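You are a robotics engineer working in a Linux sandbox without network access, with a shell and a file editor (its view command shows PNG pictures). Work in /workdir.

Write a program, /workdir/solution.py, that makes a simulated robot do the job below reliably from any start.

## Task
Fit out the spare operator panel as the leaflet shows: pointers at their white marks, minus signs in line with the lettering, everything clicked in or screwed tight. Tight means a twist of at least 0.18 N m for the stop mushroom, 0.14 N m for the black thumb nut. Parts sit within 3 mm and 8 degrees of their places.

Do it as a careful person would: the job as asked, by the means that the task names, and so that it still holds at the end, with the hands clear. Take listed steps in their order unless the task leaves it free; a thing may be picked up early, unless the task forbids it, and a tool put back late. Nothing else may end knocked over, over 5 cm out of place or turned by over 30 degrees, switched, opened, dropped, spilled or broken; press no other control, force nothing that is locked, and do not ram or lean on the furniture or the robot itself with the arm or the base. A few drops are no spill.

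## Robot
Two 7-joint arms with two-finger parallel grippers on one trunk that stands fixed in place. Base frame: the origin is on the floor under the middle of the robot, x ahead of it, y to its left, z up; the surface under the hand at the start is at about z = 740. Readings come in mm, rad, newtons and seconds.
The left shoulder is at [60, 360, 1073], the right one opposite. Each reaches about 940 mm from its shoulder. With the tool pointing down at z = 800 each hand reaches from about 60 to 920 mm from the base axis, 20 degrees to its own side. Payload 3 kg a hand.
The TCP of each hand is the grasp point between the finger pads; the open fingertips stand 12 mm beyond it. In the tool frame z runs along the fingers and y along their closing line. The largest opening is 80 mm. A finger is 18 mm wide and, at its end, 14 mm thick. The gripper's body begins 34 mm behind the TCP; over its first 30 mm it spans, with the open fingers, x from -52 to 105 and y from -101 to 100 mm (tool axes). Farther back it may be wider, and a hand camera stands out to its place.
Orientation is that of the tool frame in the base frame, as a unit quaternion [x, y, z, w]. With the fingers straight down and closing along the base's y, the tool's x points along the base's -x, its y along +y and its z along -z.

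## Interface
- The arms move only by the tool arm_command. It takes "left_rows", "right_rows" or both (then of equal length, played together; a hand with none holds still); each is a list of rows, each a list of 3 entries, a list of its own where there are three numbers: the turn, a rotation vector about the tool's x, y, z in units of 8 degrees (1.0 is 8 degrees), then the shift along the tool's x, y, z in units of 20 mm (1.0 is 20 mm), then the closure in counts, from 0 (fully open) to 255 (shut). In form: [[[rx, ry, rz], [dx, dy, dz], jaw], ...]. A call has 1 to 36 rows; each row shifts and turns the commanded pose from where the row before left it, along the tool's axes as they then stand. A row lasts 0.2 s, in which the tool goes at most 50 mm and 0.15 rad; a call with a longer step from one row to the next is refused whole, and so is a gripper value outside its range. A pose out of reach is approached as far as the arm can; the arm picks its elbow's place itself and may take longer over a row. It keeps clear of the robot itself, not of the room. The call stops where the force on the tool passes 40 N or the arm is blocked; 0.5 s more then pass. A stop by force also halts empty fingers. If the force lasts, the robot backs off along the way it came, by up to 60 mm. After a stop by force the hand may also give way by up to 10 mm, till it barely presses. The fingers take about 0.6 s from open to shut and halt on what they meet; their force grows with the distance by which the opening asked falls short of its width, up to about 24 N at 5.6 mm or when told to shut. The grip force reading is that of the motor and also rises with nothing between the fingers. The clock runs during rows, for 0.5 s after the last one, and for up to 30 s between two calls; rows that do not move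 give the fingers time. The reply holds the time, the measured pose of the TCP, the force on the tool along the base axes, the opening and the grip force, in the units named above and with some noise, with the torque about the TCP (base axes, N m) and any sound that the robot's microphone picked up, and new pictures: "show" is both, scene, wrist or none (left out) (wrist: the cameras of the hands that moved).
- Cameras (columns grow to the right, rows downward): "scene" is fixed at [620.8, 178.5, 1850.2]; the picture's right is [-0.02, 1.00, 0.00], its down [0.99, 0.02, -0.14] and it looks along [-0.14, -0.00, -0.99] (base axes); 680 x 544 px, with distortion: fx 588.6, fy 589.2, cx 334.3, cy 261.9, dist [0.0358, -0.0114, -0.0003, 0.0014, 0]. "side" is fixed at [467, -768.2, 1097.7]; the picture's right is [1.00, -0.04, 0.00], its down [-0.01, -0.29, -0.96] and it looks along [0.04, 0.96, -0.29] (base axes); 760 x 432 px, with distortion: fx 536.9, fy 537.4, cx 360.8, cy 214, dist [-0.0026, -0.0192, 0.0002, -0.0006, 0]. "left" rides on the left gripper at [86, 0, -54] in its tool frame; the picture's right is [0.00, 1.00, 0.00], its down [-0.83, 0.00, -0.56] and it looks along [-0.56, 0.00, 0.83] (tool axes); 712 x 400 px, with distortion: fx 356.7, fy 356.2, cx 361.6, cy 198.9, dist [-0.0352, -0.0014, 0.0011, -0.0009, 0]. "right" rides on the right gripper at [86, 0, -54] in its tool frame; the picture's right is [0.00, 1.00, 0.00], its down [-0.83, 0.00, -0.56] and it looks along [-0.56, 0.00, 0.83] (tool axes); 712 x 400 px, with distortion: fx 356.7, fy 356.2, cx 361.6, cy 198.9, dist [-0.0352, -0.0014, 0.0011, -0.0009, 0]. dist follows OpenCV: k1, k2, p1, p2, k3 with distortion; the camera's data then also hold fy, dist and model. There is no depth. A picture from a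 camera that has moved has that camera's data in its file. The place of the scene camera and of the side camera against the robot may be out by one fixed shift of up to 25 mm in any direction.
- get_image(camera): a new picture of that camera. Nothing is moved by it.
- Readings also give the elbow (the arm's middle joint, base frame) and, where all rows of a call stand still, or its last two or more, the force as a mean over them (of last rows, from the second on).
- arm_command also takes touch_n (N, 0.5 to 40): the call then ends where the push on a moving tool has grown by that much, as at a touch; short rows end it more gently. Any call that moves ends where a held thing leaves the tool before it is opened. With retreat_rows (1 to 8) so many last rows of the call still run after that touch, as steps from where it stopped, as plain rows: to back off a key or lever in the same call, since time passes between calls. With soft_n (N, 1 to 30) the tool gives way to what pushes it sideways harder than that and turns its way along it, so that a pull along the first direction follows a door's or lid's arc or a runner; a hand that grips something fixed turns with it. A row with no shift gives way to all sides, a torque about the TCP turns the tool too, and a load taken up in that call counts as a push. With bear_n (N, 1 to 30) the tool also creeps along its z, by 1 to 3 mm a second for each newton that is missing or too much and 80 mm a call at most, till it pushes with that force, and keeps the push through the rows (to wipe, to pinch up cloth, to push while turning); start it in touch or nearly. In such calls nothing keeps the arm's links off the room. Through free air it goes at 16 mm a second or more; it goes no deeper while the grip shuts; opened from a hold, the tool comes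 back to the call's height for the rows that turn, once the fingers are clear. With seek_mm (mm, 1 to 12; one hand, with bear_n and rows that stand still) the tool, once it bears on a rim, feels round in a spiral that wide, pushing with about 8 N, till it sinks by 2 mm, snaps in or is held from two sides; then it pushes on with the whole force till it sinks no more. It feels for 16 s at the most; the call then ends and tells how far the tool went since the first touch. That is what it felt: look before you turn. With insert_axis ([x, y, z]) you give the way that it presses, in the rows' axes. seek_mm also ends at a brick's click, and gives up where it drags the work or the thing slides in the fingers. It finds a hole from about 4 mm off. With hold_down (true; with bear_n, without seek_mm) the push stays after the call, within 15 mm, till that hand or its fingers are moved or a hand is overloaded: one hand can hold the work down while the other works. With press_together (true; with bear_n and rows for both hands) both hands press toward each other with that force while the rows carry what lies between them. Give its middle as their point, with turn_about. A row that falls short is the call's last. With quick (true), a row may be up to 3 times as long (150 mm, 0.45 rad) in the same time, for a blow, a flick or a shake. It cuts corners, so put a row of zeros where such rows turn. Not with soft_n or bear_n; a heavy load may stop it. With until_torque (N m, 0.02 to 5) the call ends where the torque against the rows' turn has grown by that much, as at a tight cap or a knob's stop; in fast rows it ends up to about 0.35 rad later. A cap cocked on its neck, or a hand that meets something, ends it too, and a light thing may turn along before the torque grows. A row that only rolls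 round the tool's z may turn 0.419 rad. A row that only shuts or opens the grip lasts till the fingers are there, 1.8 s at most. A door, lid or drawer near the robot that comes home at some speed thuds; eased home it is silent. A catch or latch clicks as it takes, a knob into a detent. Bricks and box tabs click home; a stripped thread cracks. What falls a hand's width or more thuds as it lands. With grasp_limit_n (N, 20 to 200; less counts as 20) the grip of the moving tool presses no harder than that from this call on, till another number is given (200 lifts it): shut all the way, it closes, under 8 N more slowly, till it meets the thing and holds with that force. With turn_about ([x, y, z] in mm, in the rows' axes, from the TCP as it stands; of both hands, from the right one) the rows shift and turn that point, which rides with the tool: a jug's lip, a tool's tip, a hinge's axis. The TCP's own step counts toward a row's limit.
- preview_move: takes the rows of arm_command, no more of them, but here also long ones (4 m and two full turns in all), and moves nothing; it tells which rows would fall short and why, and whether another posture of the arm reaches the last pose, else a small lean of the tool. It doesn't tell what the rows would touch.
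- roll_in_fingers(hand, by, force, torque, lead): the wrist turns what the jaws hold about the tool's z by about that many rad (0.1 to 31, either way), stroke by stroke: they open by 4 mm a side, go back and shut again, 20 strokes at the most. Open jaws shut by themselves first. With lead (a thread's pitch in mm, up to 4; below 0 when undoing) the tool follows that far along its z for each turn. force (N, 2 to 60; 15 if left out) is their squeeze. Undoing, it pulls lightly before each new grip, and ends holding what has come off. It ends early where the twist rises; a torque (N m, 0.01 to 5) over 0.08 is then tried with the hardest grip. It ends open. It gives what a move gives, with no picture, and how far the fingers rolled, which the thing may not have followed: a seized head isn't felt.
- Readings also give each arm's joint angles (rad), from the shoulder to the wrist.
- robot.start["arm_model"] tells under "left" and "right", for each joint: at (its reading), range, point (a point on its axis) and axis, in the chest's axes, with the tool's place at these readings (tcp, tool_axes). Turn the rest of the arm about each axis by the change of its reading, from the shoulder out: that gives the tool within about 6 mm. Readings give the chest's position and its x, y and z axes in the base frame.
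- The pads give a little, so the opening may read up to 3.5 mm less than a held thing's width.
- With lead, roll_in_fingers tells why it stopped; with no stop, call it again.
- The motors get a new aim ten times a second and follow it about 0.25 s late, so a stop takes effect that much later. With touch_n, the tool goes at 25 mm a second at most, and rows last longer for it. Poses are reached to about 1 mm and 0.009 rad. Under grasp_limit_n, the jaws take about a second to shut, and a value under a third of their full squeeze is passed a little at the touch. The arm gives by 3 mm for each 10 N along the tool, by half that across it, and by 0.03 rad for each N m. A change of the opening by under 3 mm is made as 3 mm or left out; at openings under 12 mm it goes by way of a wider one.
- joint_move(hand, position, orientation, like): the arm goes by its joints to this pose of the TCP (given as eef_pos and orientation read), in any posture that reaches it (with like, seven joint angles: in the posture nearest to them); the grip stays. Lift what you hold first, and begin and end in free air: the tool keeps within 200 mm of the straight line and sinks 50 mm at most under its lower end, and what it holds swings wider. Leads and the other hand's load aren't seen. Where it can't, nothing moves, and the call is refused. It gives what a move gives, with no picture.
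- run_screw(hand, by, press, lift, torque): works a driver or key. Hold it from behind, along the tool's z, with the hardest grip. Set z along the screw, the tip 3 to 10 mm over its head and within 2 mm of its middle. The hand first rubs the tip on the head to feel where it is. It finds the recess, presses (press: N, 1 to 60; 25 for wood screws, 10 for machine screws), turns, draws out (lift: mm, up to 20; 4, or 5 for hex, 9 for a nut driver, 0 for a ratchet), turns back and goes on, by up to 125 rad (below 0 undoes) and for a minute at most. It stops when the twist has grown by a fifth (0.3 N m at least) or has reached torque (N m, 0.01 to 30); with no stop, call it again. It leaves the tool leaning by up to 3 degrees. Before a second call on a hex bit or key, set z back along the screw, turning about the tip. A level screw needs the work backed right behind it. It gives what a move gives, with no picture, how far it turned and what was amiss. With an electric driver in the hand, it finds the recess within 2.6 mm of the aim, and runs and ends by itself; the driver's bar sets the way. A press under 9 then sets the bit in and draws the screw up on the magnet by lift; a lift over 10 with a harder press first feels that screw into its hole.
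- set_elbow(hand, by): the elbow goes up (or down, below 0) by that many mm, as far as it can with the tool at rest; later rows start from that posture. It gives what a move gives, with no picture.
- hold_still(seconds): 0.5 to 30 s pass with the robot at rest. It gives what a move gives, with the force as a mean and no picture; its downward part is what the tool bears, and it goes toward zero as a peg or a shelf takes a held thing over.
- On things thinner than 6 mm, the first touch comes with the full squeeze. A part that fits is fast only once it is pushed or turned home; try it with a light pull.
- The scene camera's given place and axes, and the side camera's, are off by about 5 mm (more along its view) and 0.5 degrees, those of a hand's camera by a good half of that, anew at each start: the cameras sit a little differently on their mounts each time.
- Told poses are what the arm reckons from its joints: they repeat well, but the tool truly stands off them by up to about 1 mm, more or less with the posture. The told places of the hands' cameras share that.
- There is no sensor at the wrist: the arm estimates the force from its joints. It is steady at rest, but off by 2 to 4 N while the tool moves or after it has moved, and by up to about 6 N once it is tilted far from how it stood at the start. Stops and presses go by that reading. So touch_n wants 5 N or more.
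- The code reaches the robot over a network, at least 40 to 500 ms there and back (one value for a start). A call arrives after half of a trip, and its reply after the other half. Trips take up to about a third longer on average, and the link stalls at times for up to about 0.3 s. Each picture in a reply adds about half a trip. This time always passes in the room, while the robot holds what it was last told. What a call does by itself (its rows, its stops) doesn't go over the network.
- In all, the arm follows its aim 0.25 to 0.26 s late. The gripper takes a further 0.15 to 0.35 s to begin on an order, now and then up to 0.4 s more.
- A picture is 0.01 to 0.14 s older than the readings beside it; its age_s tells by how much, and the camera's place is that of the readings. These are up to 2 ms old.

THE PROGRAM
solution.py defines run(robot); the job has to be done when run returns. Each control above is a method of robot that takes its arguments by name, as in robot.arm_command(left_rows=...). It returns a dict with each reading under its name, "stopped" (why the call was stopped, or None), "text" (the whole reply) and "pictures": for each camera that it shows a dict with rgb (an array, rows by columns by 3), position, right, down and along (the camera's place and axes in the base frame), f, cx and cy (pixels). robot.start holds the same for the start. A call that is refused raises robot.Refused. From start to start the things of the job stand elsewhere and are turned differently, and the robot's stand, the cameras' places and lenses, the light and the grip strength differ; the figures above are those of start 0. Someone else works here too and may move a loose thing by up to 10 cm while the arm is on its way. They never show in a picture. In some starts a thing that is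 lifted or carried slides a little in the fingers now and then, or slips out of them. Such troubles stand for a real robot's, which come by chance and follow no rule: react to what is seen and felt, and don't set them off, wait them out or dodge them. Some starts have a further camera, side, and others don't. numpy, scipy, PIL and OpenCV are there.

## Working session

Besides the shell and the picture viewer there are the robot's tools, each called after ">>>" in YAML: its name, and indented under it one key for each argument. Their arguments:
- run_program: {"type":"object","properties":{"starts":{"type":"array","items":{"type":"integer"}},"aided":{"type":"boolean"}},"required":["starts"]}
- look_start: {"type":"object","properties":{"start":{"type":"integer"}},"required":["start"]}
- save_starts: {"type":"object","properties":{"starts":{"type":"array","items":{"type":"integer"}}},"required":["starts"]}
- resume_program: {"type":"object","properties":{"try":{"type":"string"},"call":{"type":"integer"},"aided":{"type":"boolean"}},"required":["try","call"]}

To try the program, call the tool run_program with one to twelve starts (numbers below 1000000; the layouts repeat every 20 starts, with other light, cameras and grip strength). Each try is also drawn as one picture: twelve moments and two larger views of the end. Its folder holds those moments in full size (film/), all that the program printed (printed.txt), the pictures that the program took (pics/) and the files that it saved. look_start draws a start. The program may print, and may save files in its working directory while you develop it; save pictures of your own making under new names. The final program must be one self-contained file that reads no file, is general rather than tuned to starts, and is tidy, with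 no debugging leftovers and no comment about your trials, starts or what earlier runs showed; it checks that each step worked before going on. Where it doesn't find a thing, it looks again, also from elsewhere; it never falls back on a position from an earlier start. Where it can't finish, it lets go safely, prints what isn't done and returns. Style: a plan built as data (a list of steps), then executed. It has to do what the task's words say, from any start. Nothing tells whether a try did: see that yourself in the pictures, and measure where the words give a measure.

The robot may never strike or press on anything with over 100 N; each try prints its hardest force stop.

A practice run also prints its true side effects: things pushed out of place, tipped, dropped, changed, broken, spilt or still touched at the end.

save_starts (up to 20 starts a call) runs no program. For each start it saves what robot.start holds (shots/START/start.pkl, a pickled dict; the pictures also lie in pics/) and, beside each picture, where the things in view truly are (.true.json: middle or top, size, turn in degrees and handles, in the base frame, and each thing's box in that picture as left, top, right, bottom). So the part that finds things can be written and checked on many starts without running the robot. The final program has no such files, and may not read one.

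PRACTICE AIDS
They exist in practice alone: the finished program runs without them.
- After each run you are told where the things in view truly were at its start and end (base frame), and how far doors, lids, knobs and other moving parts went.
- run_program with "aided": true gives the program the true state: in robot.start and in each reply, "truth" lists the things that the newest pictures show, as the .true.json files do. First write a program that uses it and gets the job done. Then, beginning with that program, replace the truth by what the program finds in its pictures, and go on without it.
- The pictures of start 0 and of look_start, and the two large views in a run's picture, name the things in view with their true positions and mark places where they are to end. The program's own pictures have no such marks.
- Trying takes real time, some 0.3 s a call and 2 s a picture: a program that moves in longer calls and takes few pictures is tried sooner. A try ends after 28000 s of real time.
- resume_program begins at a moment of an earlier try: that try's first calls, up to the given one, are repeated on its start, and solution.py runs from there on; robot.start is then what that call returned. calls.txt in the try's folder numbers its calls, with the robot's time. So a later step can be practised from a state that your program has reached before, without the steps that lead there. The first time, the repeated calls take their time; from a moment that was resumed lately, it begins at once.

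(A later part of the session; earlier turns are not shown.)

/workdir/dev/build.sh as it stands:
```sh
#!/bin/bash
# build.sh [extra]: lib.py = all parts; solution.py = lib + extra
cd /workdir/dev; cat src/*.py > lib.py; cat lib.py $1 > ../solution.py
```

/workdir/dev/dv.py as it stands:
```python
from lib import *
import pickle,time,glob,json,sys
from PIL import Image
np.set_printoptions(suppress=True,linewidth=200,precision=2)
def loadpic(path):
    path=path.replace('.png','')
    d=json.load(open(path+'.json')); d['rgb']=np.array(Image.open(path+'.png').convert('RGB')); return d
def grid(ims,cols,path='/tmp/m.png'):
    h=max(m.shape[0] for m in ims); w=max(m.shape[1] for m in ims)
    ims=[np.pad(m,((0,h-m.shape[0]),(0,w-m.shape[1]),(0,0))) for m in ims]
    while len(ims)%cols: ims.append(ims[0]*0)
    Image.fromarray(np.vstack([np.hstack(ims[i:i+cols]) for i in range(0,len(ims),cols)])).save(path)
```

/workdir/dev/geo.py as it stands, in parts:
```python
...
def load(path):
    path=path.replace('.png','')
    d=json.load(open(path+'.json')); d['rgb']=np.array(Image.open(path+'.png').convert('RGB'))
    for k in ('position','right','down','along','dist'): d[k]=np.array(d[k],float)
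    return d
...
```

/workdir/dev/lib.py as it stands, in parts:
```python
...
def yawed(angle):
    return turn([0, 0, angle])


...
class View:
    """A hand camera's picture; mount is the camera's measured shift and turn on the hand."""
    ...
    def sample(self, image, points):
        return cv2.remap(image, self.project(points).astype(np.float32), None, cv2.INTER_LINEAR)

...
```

>>> run_program:
  starts: [30,31,32,33,34,36,37,38,39,42,48]

```text
start 30: the program ran to its end; ended at 80 s after 47 calls; force stops 0; side effects: none; picture: runs/016_start30/film.png
truly, at the start (base frame, mm): stop collar middle [742.0, 135.0, 745.0], turned -34.0 degrees; scale ring middle [442.0, -73.0, 744.0], turned 117.0 degrees; hand feed wheel middle [777.0, -279.0, 748.0], turned 48.0 degrees; green lamp lens middle [515.0, 220.0, 751.0], turned 16.0 degrees; orange lamp lens middle [766.0, 64.0, 751.0], turned -82.0 degrees; red lamp lens middle [470.0, 3.0, 751.0], turned 110.0 degrees; green push button middle [443.0, 118.0, 753.0], turned 178.0 degrees; red push button middle [565.0, 243.0, 753.0], turned -157.0 degrees; white push button middle [631.0, 399.0, 753.0], turned -135.0 degrees; blue push button middle [457.0, 305.0, 753.0], turned -84.0 degrees; pointer knob middle [754.0, 274.0, 749.0], turned 163.0 degrees; pointer knob middle [702.0, 288.0, 749.0], turned -178.0 degrees; pointer knob middle [752.0, -381.0, 749.0], turned -13.0 degrees; white plus keycap middle [684.0, -340.0, 750.0], turned 84.0 degrees; yellow minus keycap middle [787.0, -11.0, 750.0], turned 20.0 degrees; yellow minus keycap middle [680.0, -277.0, 750.0], turned -131.0 degrees
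truly, at the end (base frame, mm): stop collar middle [742.0, 135.0, 745.0], turned -34.0 degrees; scale ring middle [442.0, -73.0, 744.0], turned 117.0 degrees; hand feed wheel middle [777.0, -279.0, 748.0], turned 48.0 degrees; green lamp lens middle [515.0, 220.0, 751.0], turned 16.0 degrees; orange lamp lens middle [766.0, 64.0, 751.0], turned -82.0 degrees; red lamp lens middle [470.0, 3.0, 751.0], turned 110.0 degrees; green push button middle [443.0, 118.0, 753.0], turned 178.0 degrees; red push button middle [565.0, 243.0, 753.0], turned -157.0 degrees; white push button middle [631.0, 399.0, 753.0], turned -135.0 degrees; blue push button middle [457.0, 305.0, 753.0], turned -84.0 degrees; pointer knob middle [754.0, 274.0, 749.0], turned 163.0 degrees; pointer knob middle [702.0, 288.0, 749.0], turned -178.0 degrees; pointer knob middle [752.0, -381.0, 749.0], turned -13.0 degrees; white plus keycap middle [684.0, -340.0, 750.0], turned 84.0 degrees; yellow minus keycap middle [787.0, -11.0, 750.0], turned 20.0 degrees; yellow minus keycap middle [680.0, -277.0, 750.0], turned -131.0 degrees
left: [629.9, -1.1, 785.8] 0.06 0.08
right: [630.0, 1.4, 783.5] 0.08 0.08

start 31: the program ran to its end; ended at 84 s after 47 calls; force stops 0; side effects: none; picture: runs/016_start31/film.png
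truly, at the start (base frame, mm): stop collar middle [749.0, 251.0, 745.0], turned 179.0 degrees; scale ring middle [446.0, -175.0, 744.0], turned -118.0 degrees; hand feed wheel middle [506.0, -388.0, 748.0], turned 124.0 degrees; green lamp lens middle [727.0, 75.0, 751.0], turned -128.0 degrees; orange lamp lens middle [631.0, 240.0, 751.0], turned 103.0 degrees; red lamp lens middle [670.0, 326.0, 751.0], turned 156.0 degrees; green push button middle [582.0, 333.0, 753.0], turned 57.0 degrees; red push button middle [702.0, 26.0, 753.0], turned -160.0 degrees; white push button middle [526.0, 306.0, 753.0], turned -20.0 degrees; blue push button middle [391.0, 106.0, 753.0], turned 179.0 degrees; pointer knob middle [624.0, 423.0, 749.0], turned -168.0 degrees; pointer knob middle [732.0, 316.0, 749.0], turned 80.0 degrees; pointer knob middle [622.0, -274.0, 749.0], turned 0.0 degrees; white plus keycap middle [569.0, -348.0, 750.0], turned 171.0 degrees; yellow minus keycap middle [750.0, -40.0, 750.0], turned 78.0 degrees; yellow minus keycap middle [736.0, -201.0, 750.0], turned -71.0 degrees
truly, at the end (base frame, mm): stop collar middle [749.0, 251.0, 745.0], turned 179.0 degrees; scale ring middle [446.0, -175.0, 744.0], turned -118.0 degrees; hand feed wheel middle [506.0, -388.0, 748.0], turned 124.0 degrees; green lamp lens middle [727.0, 75.0, 751.0], turned -128.0 degrees; orange lamp lens middle [631.0, 240.0, 751.0], turned 103.0 degrees; red lamp lens middle [670.0, 326.0, 751.0], turned 156.0 degrees; green push button middle [582.0, 333.0, 753.0], turned 57.0 degrees; red push button middle [702.0, 26.0, 753.0], turned -160.0 degrees; white push button middle [526.0, 306.0, 753.0], turned -20.0 degrees; blue push button middle [391.0, 106.0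, 753.0], turned 179.0 degrees; pointer knob middle [624.0, 423.0, 749.0], turned -168.0 degrees; pointer knob middle [732.0, 316.0, 749.0], turned 80.0 degrees; pointer knob middle [622.0, -274.0, 749.0], turned 0.0 degrees; white plus keycap middle [569.0, -348.0, 750.0], turned 171.0 degrees; yellow minus keycap middle [750.0, -40.0, 750.0], turned 78.0 degrees; yellow minus keycap middle [736.0, -201.0, 750.0], turned -71.0 degrees
left: [580.3, -1.0, 785.2] 0.04 0.07
right: [579.6, 1.2, 785.4] 0.01 0.08

start 32: the program ran to its end; ended at 81 s after 47 calls; force stops 0; side effects: none; picture: runs/016_start32/film.png
truly, at the start (base frame, mm): stop collar middle [592.0, 288.0, 745.0], turned 31.0 degrees; scale ring middle [715.0, -293.0, 744.0], turned -108.0 degrees; hand feed wheel middle [654.0, -456.0, 748.0], turned -67.0 degrees; green lamp lens middle [694.0, 57.0, 751.0], turned -175.0 degrees; orange lamp lens middle [651.0, 127.0, 751.0], turned -70.0 degrees; red lamp lens middle [440.0, 100.0, 751.0], turned 157.0 degrees; green push button middle [526.0, 162.0, 753.0], turned -56.0 degrees; red push button middle [769.0, 323.0, 753.0], turned -62.0 degrees; white push button middle [719.0, 111.0, 753.0], turned -166.0 degrees; blue push button middle [748.0, 267.0, 753.0], turned -153.0 degrees; pointer knob middle [729.0, -42.0, 749.0], turned -100.0 degrees; pointer knob middle [631.0, 209.0, 749.0], turned 13.0 degrees; pointer knob middle [390.0, -122.0, 749.0], turned -56.0 degrees; white plus keycap middle [690.0, -223.0, 750.0], turned 178.0 degrees; yellow minus keycap middle [785.0, -362.0, 750.0], turned 177.0 degrees; yellow minus keycap middle [573.0, -354.0, 750.0], turned -2.0 degrees
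truly, at the end (base frame, mm): stop collar middle [592.0, 288.0, 745.0], turned 31.0 degrees; scale ring middle [715.0, -293.0, 744.0], turned -108.0 degrees; hand feed wheel middle [654.0, -456.0, 748.0], turned -67.0 degrees; green lamp lens middle [694.0, 57.0, 751.0], turned -175.0 degrees; orange lamp lens middle [651.0, 127.0, 751.0], turned -70.0 degrees; red lamp lens middle [440.0, 100.0, 751.0], turned 157.0 degrees; green push button middle [526.0, 162.0, 753.0], turned -56.0 degrees; red push button middle [769.0, 323.0, 753.0], turned -62.0 degrees; white push button middle [719.0, 111.0, 753.0], turned -166.0 degrees; blue push button middle [748.0, 267.0, 753.0], turned -153.0 degrees; pointer knob middle [729.0, -42.0, 749.0], turned -100.0 degrees; pointer knob middle [631.0, 209.0, 749.0], turned 13.0 degrees; pointer knob middle [390.0, -122.0, 749.0], turned -56.0 degrees; white plus keycap middle [690.0, -223.0, 750.0], turned 178.0 degrees; yellow minus keycap middle [785.0, -362.0, 750.0], turned 177.0 degrees; yellow minus keycap middle [573.0, -354.0, 750.0], turned -2.0 degrees
left: [580.4, -100.7, 785.2] 0.37 0.13
right: [579.1, -100.0, 784.9] -0.17 0.12

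start 33: the program ran to its end; ended at 92 s after 47 calls; force stops 0; side effects: none; picture: runs/016_start33/film.png
truly, at the start (base frame, mm): stop collar middle [758.0, 10.0, 745.0], turned -118.0 degrees; scale ring middle [738.0, -346.0, 744.0], turned 108.0 degrees; hand feed wheel middle [458.0, -140.0, 748.0], turned 143.0 degrees; green lamp lens middle [785.0, 431.0, 751.0], turned 30.0 degrees; orange lamp lens middle [444.0, 88.0, 751.0], turned 108.0 degrees; red lamp lens middle [509.0, 245.0, 751.0], turned -14.0 degrees; green push button middle [333.0, 123.0, 753.0], turned -123.0 degrees; red push button middle [714.0, 336.0, 753.0], turned -93.0 degrees; white push button middle [766.0, 195.0, 753.0], turned -32.0 degrees; blue push button middle [453.0, -32.0, 753.0], turned 75.0 degrees; pointer knob middle [483.0, 340.0, 749.0], turned -80.0 degrees; pointer knob middle [612.0, 311.0, 749.0], turned 12.0 degrees; pointer knob middle [547.0, -271.0, 749.0], turned 31.0 degrees; white plus keycap middle [496.0, -389.0, 750.0], turned 167.0 degrees; yellow minus keycap middle [363.0, -185.0, 750.0], turned -139.0 degrees; yellow minus keycap middle [595.0, -435.0, 750.0], turned 154.0 degrees
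truly, at the end (base frame, mm): stop collar middle [758.0, 10.0, 745.0], turned -118.0 degrees; scale ring middle [738.0, -346.0, 744.0], turned 108.0 degrees; hand feed wheel middle [458.0, -140.0, 748.0], turned 143.0 degrees; green lamp lens middle [785.0, 431.0, 751.0], turned 30.0 degrees; orange lamp lens middle [444.0, 88.0, 751.0], turned 108.0 degrees; red lamp lens middle [509.0, 245.0, 751.0], turned -14.0 degrees; green push button middle [333.0, 123.0, 753.0], turned -123.0 degrees; red push button middle [714.0, 336.0, 753.0], turned -93.0 degrees; white push button middle [766.0, 195.0, 753.0], turned -32.0 degrees; blue push button middle [453.0, -32.0, 753.0], turned 75.0 degrees; pointer knob middle [483.0, 340.0, 749.0], turned -80.0 degrees; pointer knob middle [612.0, 311.0, 749.0], turned 12.0 degrees; pointer knob middle [547.0, -271.0, 749.0], turned 31.0 degrees; white plus keycap middle [496.0, -389.0, 750.0], turned 167.0 degrees; yellow minus keycap middle [363.0, -185.0, 750.0], turned -139.0 degrees; yellow minus keycap middle [595.0, -435.0, 750.0], turned 154.0 degrees
left: [629.2, 1.2, 785.8] 0.01 0.12
right: [630.3, -1.0, 784.7] 0.02 0.07

start 34: the program ran to its end; ended at 77 s after 47 calls; force stops 0; side effects: none; picture: runs/016_start34/film.png
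truly, at the start (base frame, mm): stop collar middle [687.0, 286.0, 745.0], turned -75.0 degrees; scale ring middle [660.0, -245.0, 744.0], turned -8.0 degrees; hand feed wheel middle [505.0, -332.0, 748.0], turned 178.0 degrees; green lamp lens middle [529.0, 490.0, 751.0], turned -139.0 degrees; orange lamp lens middle [804.0, 405.0, 751.0], turned 156.0 degrees; red lamp lens middle [650.0, 358.0, 751.0], turned 49.0 degrees; green push button middle [711.0, 206.0, 753.0], turned -131.0 degrees; red push button middle [439.0, 133.0, 753.0], turned -121.0 degrees; white push button middle [591.0, 313.0, 753.0], turned -167.0 degrees; blue push button middle [733.0, 75.0, 753.0], turned -113.0 degrees; pointer knob middle [562.0, 412.0, 749.0], turned 128.0 degrees; pointer knob middle [486.0, 394.0, 749.0], turned -58.0 degrees; pointer knob middle [404.0, -46.0, 749.0], turned 119.0 degrees; white plus keycap middle [390.0, 2.0, 750.0], turned 153.0 degrees; yellow minus keycap middle [702.0, -128.0, 750.0], turned -122.0 degrees; yellow minus keycap middle [640.0, -159.0, 750.0], turned -25.0 degrees
truly, at the end (base frame, mm): stop collar middle [687.0, 286.0, 745.0], turned -75.0 degrees; scale ring middle [660.0, -245.0, 744.0], turned -8.0 degrees; hand feed wheel middle [505.0, -332.0, 748.0], turned 178.0 degrees; green lamp lens middle [529.0, 490.0, 751.0], turned -139.0 degrees; orange lamp lens middle [804.0, 405.0, 751.0], turned 156.0 degrees; red lamp lens middle [650.0, 358.0, 751.0], turned 49.0 degrees; green push button middle [711.0, 206.0, 753.0], turned -131.0 degrees; red push button middle [439.0, 133.0, 753.0], turned -121.0 degrees; white push button middle [591.0, 313.0, 753.0], turned -167.0 degrees; blue push button middle [733.0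, 75.0, 753.0], turned -113.0 degrees; pointer knob middle [562.0, 412.0, 749.0], turned 128.0 degrees; pointer knob middle [486.0, 394.0, 749.0], turned -58.0 degrees; pointer knob middle [404.0, -46.0, 749.0], turned 119.0 degrees; white plus keycap middle [390.0, 2.0, 750.0], turned 153.0 degrees; yellow minus keycap middle [702.0, -128.0, 750.0], turned -122.0 degrees; yellow minus keycap middle [640.0, -159.0, 750.0], turned -25.0 degrees
left: [579.4, 50.7, 786.1] -0.02 0.09
right: [581.4, 49.0, 784.3] -0.15 0.11

start 36: the program ran to its end; ended at 95 s after 47 calls; force stops 0; side effects: none; picture: runs/016_start36/film.png
truly, at the start (base frame, mm): stop collar middle [504.0, 426.0, 745.0], turned 63.0 degrees; scale ring middle [795.0, -456.0, 744.0], turned -147.0 degrees; hand feed wheel middle [454.0, -389.0, 748.0], turned -101.0 degrees; green lamp lens middle [405.0, 227.0, 751.0], turned 0.0 degrees; orange lamp lens middle [694.0, 17.0, 751.0], turned 59.0 degrees; red lamp lens middle [284.0, 251.0, 751.0], turned -57.0 degrees; green push button middle [522.0, 344.0, 753.0], turned 97.0 degrees; red push button middle [667.0, 180.0, 753.0], turned 125.0 degrees; white push button middle [720.0, 117.0, 753.0], turned 24.0 degrees; blue push button middle [512.0, 229.0, 753.0], turned -76.0 degrees; pointer knob middle [593.0, 215.0, 749.0], turned -25.0 degrees; pointer knob middle [389.0, 63.0, 749.0], turned -82.0 degrees; pointer knob middle [634.0, -360.0, 749.0], turned 89.0 degrees; white plus keycap middle [720.0, -189.0, 750.0], turned 79.0 degrees; yellow minus keycap middle [674.0, -250.0, 750.0], turned -5.0 degrees; yellow minus keycap middle [399.0, -228.0, 750.0], turned -172.0 degrees
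truly, at the end (base frame, mm): stop collar middle [504.0, 426.0, 745.0], turned 63.0 degrees; scale ring middle [795.0, -456.0, 744.0], turned -147.0 degrees; hand feed wheel middle [454.0, -389.0, 748.0], turned -101.0 degrees; green lamp lens middle [405.0, 227.0, 751.0], turned 0.0 degrees; orange lamp lens middle [694.0, 17.0, 751.0], turned 59.0 degrees; red lamp lens middle [284.0, 251.0, 751.0], turned -57.0 degrees; green push button middle [522.0, 344.0, 753.0], turned 97.0 degrees; red push button middle [667.0, 180.0, 753.0], turned 125.0 degrees; white push button middle [720.0, 117.0, 753.0], turned 24.0 degrees; blue push button middle [512.0, 229.0, 753.0], turned -76.0 degrees; pointer knob middle [593.0, 215.0, 749.0], turned -25.0 degrees; pointer knob middle [389.0, 63.0, 749.0], turned -82.0 degrees; pointer knob middle [634.0, -360.0, 749.0], turned 89.0 degrees; white plus keycap middle [720.0, -189.0, 750.0], turned 79.0 degrees; yellow minus keycap middle [674.0, -250.0, 750.0], turned -5.0 degrees; yellow minus keycap middle [399.0, -228.0, 750.0], turned -172.0 degrees
left: [581.3, -49.8, 785.8] 0.09 0.12
right: [579.4, -49.5, 785.6] -0.08 0.08

start 37: the program ran to its end; ended at 79 s after 47 calls; force stops 0; side effects: none; picture: runs/016_start37/film.png
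truly, at the start (base frame, mm): stop collar middle [766.0, -24.0, 745.0], turned 123.0 degrees; scale ring middle [804.0, -376.0, 744.0], turned -112.0 degrees; hand feed wheel middle [701.0, -274.0, 748.0], turned -32.0 degrees; green lamp lens middle [522.0, 138.0, 751.0], turned -105.0 degrees; orange lamp lens middle [850.0, 224.0, 751.0], turned -178.0 degrees; red lamp lens middle [492.0, 237.0, 751.0], turned -151.0 degrees; green push button middle [442.0, 197.0, 753.0], turned 97.0 degrees; red push button middle [512.0, -67.0, 753.0], turned -86.0 degrees; white push button middle [771.0, 75.0, 753.0], turned -99.0 degrees; blue push button middle [488.0, 19.0, 753.0], turned -135.0 degrees; pointer knob middle [618.0, 420.0, 749.0], turned -128.0 degrees; pointer knob middle [468.0, 114.0, 749.0], turned 120.0 degrees; pointer knob middle [637.0, -367.0, 749.0], turned -9.0 degrees; white plus keycap middle [789.0, -98.0, 750.0], turned -61.0 degrees; yellow minus keycap middle [512.0, -205.0, 750.0], turned 153.0 degrees; yellow minus keycap middle [761.0, -154.0, 750.0], turned -163.0 degrees
truly, at the end (base frame, mm): stop collar middle [766.0, -24.0, 745.0], turned 123.0 degrees; scale ring middle [804.0, -376.0, 744.0], turned -112.0 degrees; hand feed wheel middle [701.0, -274.0, 748.0], turned -32.0 degrees; green lamp lens middle [522.0, 138.0, 751.0], turned -105.0 degrees; orange lamp lens middle [850.0, 224.0, 751.0], turned -178.0 degrees; red lamp lens middle [492.0, 237.0, 751.0], turned -151.0 degrees; green push button middle [442.0, 197.0, 753.0], turned 97.0 degrees; red push button middle [512.0, -67.0, 753.0], turned -86.0 degrees; white push button middle [771.0, 75.0, 753.0], turned -99.0 degrees; blue push button middle [488.0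, 19.0, 753.0], turned -135.0 degrees; pointer knob middle [618.0, 420.0, 749.0], turned -128.0 degrees; pointer knob middle [468.0, 114.0, 749.0], turned 120.0 degrees; pointer knob middle [637.0, -367.0, 749.0], turned -9.0 degrees; white plus keycap middle [789.0, -98.0, 750.0], turned -61.0 degrees; yellow minus keycap middle [512.0, -205.0, 750.0], turned 153.0 degrees; yellow minus keycap middle [761.0, -154.0, 750.0], turned -163.0 degrees
left: [628.9, -50.2, 785.3] 0.16 0.11
right: [631.5, -48.4, 785.4] 0.12 0.09

start 38: the program ran to its end; ended at 82 s after 47 calls; force stops 0; side effects: none; picture: runs/016_start38/film.png
truly, at the start (base frame, mm): stop collar middle [675.0, 507.0, 745.0], turned -71.0 degrees; scale ring middle [639.0, -215.0, 744.0], turned 64.0 degrees; hand feed wheel middle [415.0, -222.0, 748.0], turned -38.0 degrees; green lamp lens middle [700.0, 431.0, 751.0], turned 36.0 degrees; orange lamp lens middle [793.0, 321.0, 751.0], turned -162.0 degrees; red lamp lens middle [789.0, 29.0, 751.0], turned -127.0 degrees; green push button middle [515.0, 187.0, 753.0], turned 155.0 degrees; red push button middle [523.0, 440.0, 753.0], turned -15.0 degrees; white push button middle [733.0, 351.0, 753.0], turned -132.0 degrees; blue push button middle [780.0, 244.0, 753.0], turned -143.0 degrees; pointer knob middle [482.0, 319.0, 749.0], turned 72.0 degrees; pointer knob middle [651.0, 272.0, 749.0], turned -149.0 degrees; pointer knob middle [501.0, -179.0, 749.0], turned 134.0 degrees; white plus keycap middle [436.0, -39.0, 750.0], turned -120.0 degrees; yellow minus keycap middle [717.0, -257.0, 750.0], turned -147.0 degrees; yellow minus keycap middle [448.0, 98.0, 750.0], turned 36.0 degrees
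truly, at the end (base frame, mm): stop collar middle [675.0, 507.0, 745.0], turned -71.0 degrees; scale ring middle [639.0, -215.0, 744.0], turned 64.0 degrees; hand feed wheel middle [415.0, -222.0, 748.0], turned -38.0 degrees; green lamp lens middle [700.0, 431.0, 751.0], turned 36.0 degrees; orange lamp lens middle [793.0, 321.0, 751.0], turned -162.0 degrees; red lamp lens middle [789.0, 29.0, 751.0], turned -127.0 degrees; green push button middle [515.0, 187.0, 753.0], turned 155.0 degrees; red push button middle [523.0, 440.0, 753.0], turned -15.0 degrees; white push button middle [733.0, 351.0, 753.0], turned -132.0 degrees; blue push button middle [780.0, 244.0, 753.0], turned -143.0 degrees; pointer knob middle [482.0, 319.0, 749.0], turned 72.0 degrees; pointer knob middle [651.0, 272.0, 749.0], turned -149.0 degrees; pointer knob middle [501.0, -179.0, 749.0], turned 134.0 degrees; white plus keycap middle [436.0, -39.0, 750.0], turned -120.0 degrees; yellow minus keycap middle [717.0, -257.0, 750.0], turned -147.0 degrees; yellow minus keycap middle [448.0, 98.0, 750.0], turned 36.0 degrees
left: [628.5, 50.8, 786.0] -0.02 0.10
right: [631.8, 49.9, 785.1] 0.03 0.08

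start 39: the program ran to its end; ended at 90 s after 47 calls; force stops 0; side effects: none; picture: runs/016_start39/film.png
truly, at the start (base frame, mm): stop collar middle [721.0, 195.0, 745.0], turned 126.0 degrees; scale ring middle [773.0, -225.0, 744.0], turned 179.0 degrees; hand feed wheel middle [679.0, -261.0, 748.0], turned -38.0 degrees; green lamp lens middle [714.0, 320.0, 751.0], turned -80.0 degrees; orange lamp lens middle [440.0, 101.0, 751.0], turned -37.0 degrees; red lamp lens middle [740.0, 395.0, 751.0], turned 97.0 degrees; green push button middle [604.0, 219.0, 753.0], turned -9.0 degrees; red push button middle [791.0, 47.0, 753.0], turned -11.0 degrees; white push button middle [413.0, 295.0, 753.0], turned 47.0 degrees; blue push button middle [523.0, 317.0, 753.0], turned -128.0 degrees; pointer knob middle [503.0, 202.0, 749.0], turned -143.0 degrees; pointer knob middle [614.0, 323.0, 749.0], turned -121.0 degrees; pointer knob middle [430.0, -158.0, 749.0], turned -52.0 degrees; white plus keycap middle [747.0, -62.0, 750.0], turned 43.0 degrees; yellow minus keycap middle [767.0, -159.0, 750.0], turned 71.0 degrees; yellow minus keycap middle [444.0, 18.0, 750.0], turned 129.0 degrees
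truly, at the end (base frame, mm): stop collar middle [721.0, 195.0, 745.0], turned 126.0 degrees; scale ring middle [773.0, -225.0, 744.0], turned 179.0 degrees; hand feed wheel middle [679.0, -261.0, 748.0], turned -38.0 degrees; green lamp lens middle [714.0, 320.0, 751.0], turned -80.0 degrees; orange lamp lens middle [440.0, 101.0, 751.0], turned -37.0 degrees; red lamp lens middle [740.0, 395.0, 751.0], turned 97.0 degrees; green push button middle [604.0, 219.0, 753.0], turned -9.0 degrees; red push button middle [791.0, 47.0, 753.0], turned -11.0 degrees; white push button middle [413.0, 295.0, 753.0], turned 47.0 degrees; blue push button middle [523.0, 317.0, 753.0], turned -128.0 degrees; pointer knob middle [503.0, 202.0, 749.0], turned -143.0 degrees; pointer knob middle [614.0, 323.0, 749.0], turned -121.0 degrees; pointer knob middle [430.0, -158.0, 749.0], turned -52.0 degrees; white plus keycap middle [747.0, -62.0, 750.0], turned 43.0 degrees; yellow minus keycap middle [767.0, -159.0, 750.0], turned 71.0 degrees; yellow minus keycap middle [444.0, 18.0, 750.0], turned 129.0 degrees
left: [629.0, 0.8, 786.8] 0.01 0.09
right: [631.4, -1.5, 784.7] -0.02 0.08

start 42: the program ran to its end; ended at 77 s after 47 calls; force stops 0; side effects: none; picture: runs/016_start42/film.png
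truly, at the start (base frame, mm): stop collar middle [566.0, 413.0, 745.0], turned 174.0 degrees; scale ring middle [623.0, -178.0, 744.0], turned -178.0 degrees; hand feed wheel middle [585.0, -291.0, 748.0], turned 43.0 degrees; green lamp lens middle [494.0, 205.0, 751.0], turned -97.0 degrees; orange lamp lens middle [782.0, -14.0, 751.0], turned 4.0 degrees; red lamp lens middle [740.0, 280.0, 751.0], turned 127.0 degrees; green push button middle [546.0, 498.0, 753.0], turned -111.0 degrees; red push button middle [461.0, 7.0, 753.0], turned 70.0 degrees; white push button middle [665.0, 359.0, 753.0], turned -104.0 degrees; blue push button middle [773.0, 162.0, 753.0], turned -36.0 degrees; pointer knob middle [853.0, 380.0, 749.0], turned 92.0 degrees; pointer knob middle [501.0, 422.0, 749.0], turned -37.0 degrees; pointer knob middle [488.0, -106.0, 749.0], turned -173.0 degrees; white plus keycap middle [650.0, -432.0, 750.0], turned -50.0 degrees; yellow minus keycap middle [763.0, -163.0, 750.0], turned 116.0 degrees; yellow minus keycap middle [696.0, -337.0, 750.0], turned -156.0 degrees
truly, at the end (base frame, mm): stop collar middle [566.0, 413.0, 745.0], turned 174.0 degrees; scale ring middle [623.0, -178.0, 744.0], turned -178.0 degrees; hand feed wheel middle [585.0, -291.0, 748.0], turned 43.0 degrees; green lamp lens middle [494.0, 205.0, 751.0], turned -97.0 degrees; orange lamp lens middle [782.0, -14.0, 751.0], turned 4.0 degrees; red lamp lens middle [740.0, 280.0, 751.0], turned 127.0 degrees; green push button middle [546.0, 498.0, 753.0], turned -111.0 degrees; red push button middle [461.0, 7.0, 753.0], turned 70.0 degrees; white push button middle [665.0, 359.0, 753.0], turned -104.0 degrees; blue push button middle [773.0, 162.0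, 753.0], turned -36.0 degrees; pointer knob middle [853.0, 380.0, 749.0], turned 92.0 degrees; pointer knob middle [501.0, 422.0, 749.0], turned -37.0 degrees; pointer knob middle [488.0, -106.0, 749.0], turned -173.0 degrees; white plus keycap middle [650.0, -432.0, 750.0], turned -50.0 degrees; yellow minus keycap middle [763.0, -163.0, 750.0], turned 116.0 degrees; yellow minus keycap middle [696.0, -337.0, 750.0], turned -156.0 degrees
left: [630.6, 49.0, 786.5] -0.00 0.11
right: [629.5, 50.6, 785.1] -0.04 0.11

start 48: the program ran to its end; ended at 85 s after 47 calls; force stops 0; side effects: none; picture: runs/016_start48/film.png
truly, at the start (base frame, mm): stop collar middle [736.0, -7.0, 745.0], turned 152.0 degrees; scale ring middle [609.0, -303.0, 744.0], turned -16.0 degrees; hand feed wheel middle [651.0, -379.0, 748.0], turned -174.0 degrees; green lamp lens middle [586.0, 305.0, 751.0], turned -19.0 degrees; orange lamp lens middle [365.0, 42.0, 751.0], turned 26.0 degrees; red lamp lens middle [535.0, 239.0, 751.0], turned 172.0 degrees; green push button middle [342.0, 117.0, 753.0], turned -61.0 degrees; red push button middle [687.0, 240.0, 753.0], turned -110.0 degrees; white push button middle [721.0, 394.0, 753.0], turned 67.0 degrees; blue push button middle [770.0, 313.0, 753.0], turned -103.0 degrees; pointer knob middle [442.0, 181.0, 749.0], turned 31.0 degrees; pointer knob middle [412.0, 52.0, 749.0], turned 37.0 degrees; pointer knob middle [452.0, -329.0, 749.0], turned -48.0 degrees; white plus keycap middle [719.0, -230.0, 750.0], turned -161.0 degrees; yellow minus keycap middle [552.0, -211.0, 750.0], turned -67.0 degrees; yellow minus keycap middle [429.0, -280.0, 750.0], turned 140.0 degrees
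truly, at the end (base frame, mm): stop collar middle [736.0, -7.0, 745.0], turned 152.0 degrees; scale ring middle [609.0, -303.0, 744.0], turned -16.0 degrees; hand feed wheel middle [651.0, -379.0, 748.0], turned -174.0 degrees; green lamp lens middle [586.0, 305.0, 751.0], turned -19.0 degrees; orange lamp lens middle [365.0, 42.0, 751.0], turned 26.0 degrees; red lamp lens middle [535.0, 239.0, 751.0], turned 172.0 degrees; green push button middle [342.0, 117.0, 753.0], turned -61.0 degrees; red push button middle [687.0, 240.0, 753.0], turned -110.0 degrees; white push button middle [721.0, 394.0, 753.0], turned 67.0 degrees; blue push button middle [770.0, 313.0, 753.0], turned -103.0 degrees; pointer knob middle [442.0, 181.0, 749.0], turned 31.0 degrees; pointer knob middle [412.0, 52.0, 749.0], turned 37.0 degrees; pointer knob middle [452.0, -329.0, 749.0], turned -48.0 degrees; white plus keycap middle [719.0, -230.0, 750.0], turned -161.0 degrees; yellow minus keycap middle [552.0, -211.0, 750.0], turned -67.0 degrees; yellow minus keycap middle [429.0, -280.0, 750.0], turned 140.0 degrees
left: [580.7, 0.4, 786.3] 0.03 0.10
right: [579.0, -0.5, 784.4] -0.05 0.11
```

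```bash
cd /workdir/dev
cat >> dv.py <<'EOF'
def datasets():
    for f in sorted(glob.glob('/workdir/runs/01[456]_start*/data.pkl'),key=lambda f:int(f.split('start')[1].split('/')[0])%20):
        s=int(f.split('start')[1].split('/')[0])
        if s in (22,28): continue
        d=pickle.load(open(f,'rb')); d['start']=s; d['dir']=f[:-8]
        d['truth']=json.load(open('/workdir/shots/%d/pics/000_scene.true.json'%(s%20)))['things']
        d['V']=[View(p,d['cal'][side][0],w) for side,p,w in d['views']]
        yield d
EOF
python - <<'EOF'
from dv import *
A=[];B=[]
for d in datasets():
    m,p,y=d['cal']['left']
    v=View(loadpic(sorted(glob.glob(d['dir']+'pics/*left.png'))[2]),m,80)
    U,V=np.meshgrid(np.arange(88,-88,-0.9),np.arange(168,-168,-0.9),indexing='ij')
    A.append(v.sample(v.rgb,np.stack([U,V,0*U],-1)@yawed(y).T+p))
    L=d['leaflet']['rgb'][::-1,::-1]; B.append(cv2.resize(L[60:,80:640],None,fx=0.67,fy=0.67,interpolation=cv2.INTER_AREA))
grid(A,4); grid(B,4,'/tmp/m2.png')
EOF
```

```text
(no output)
```

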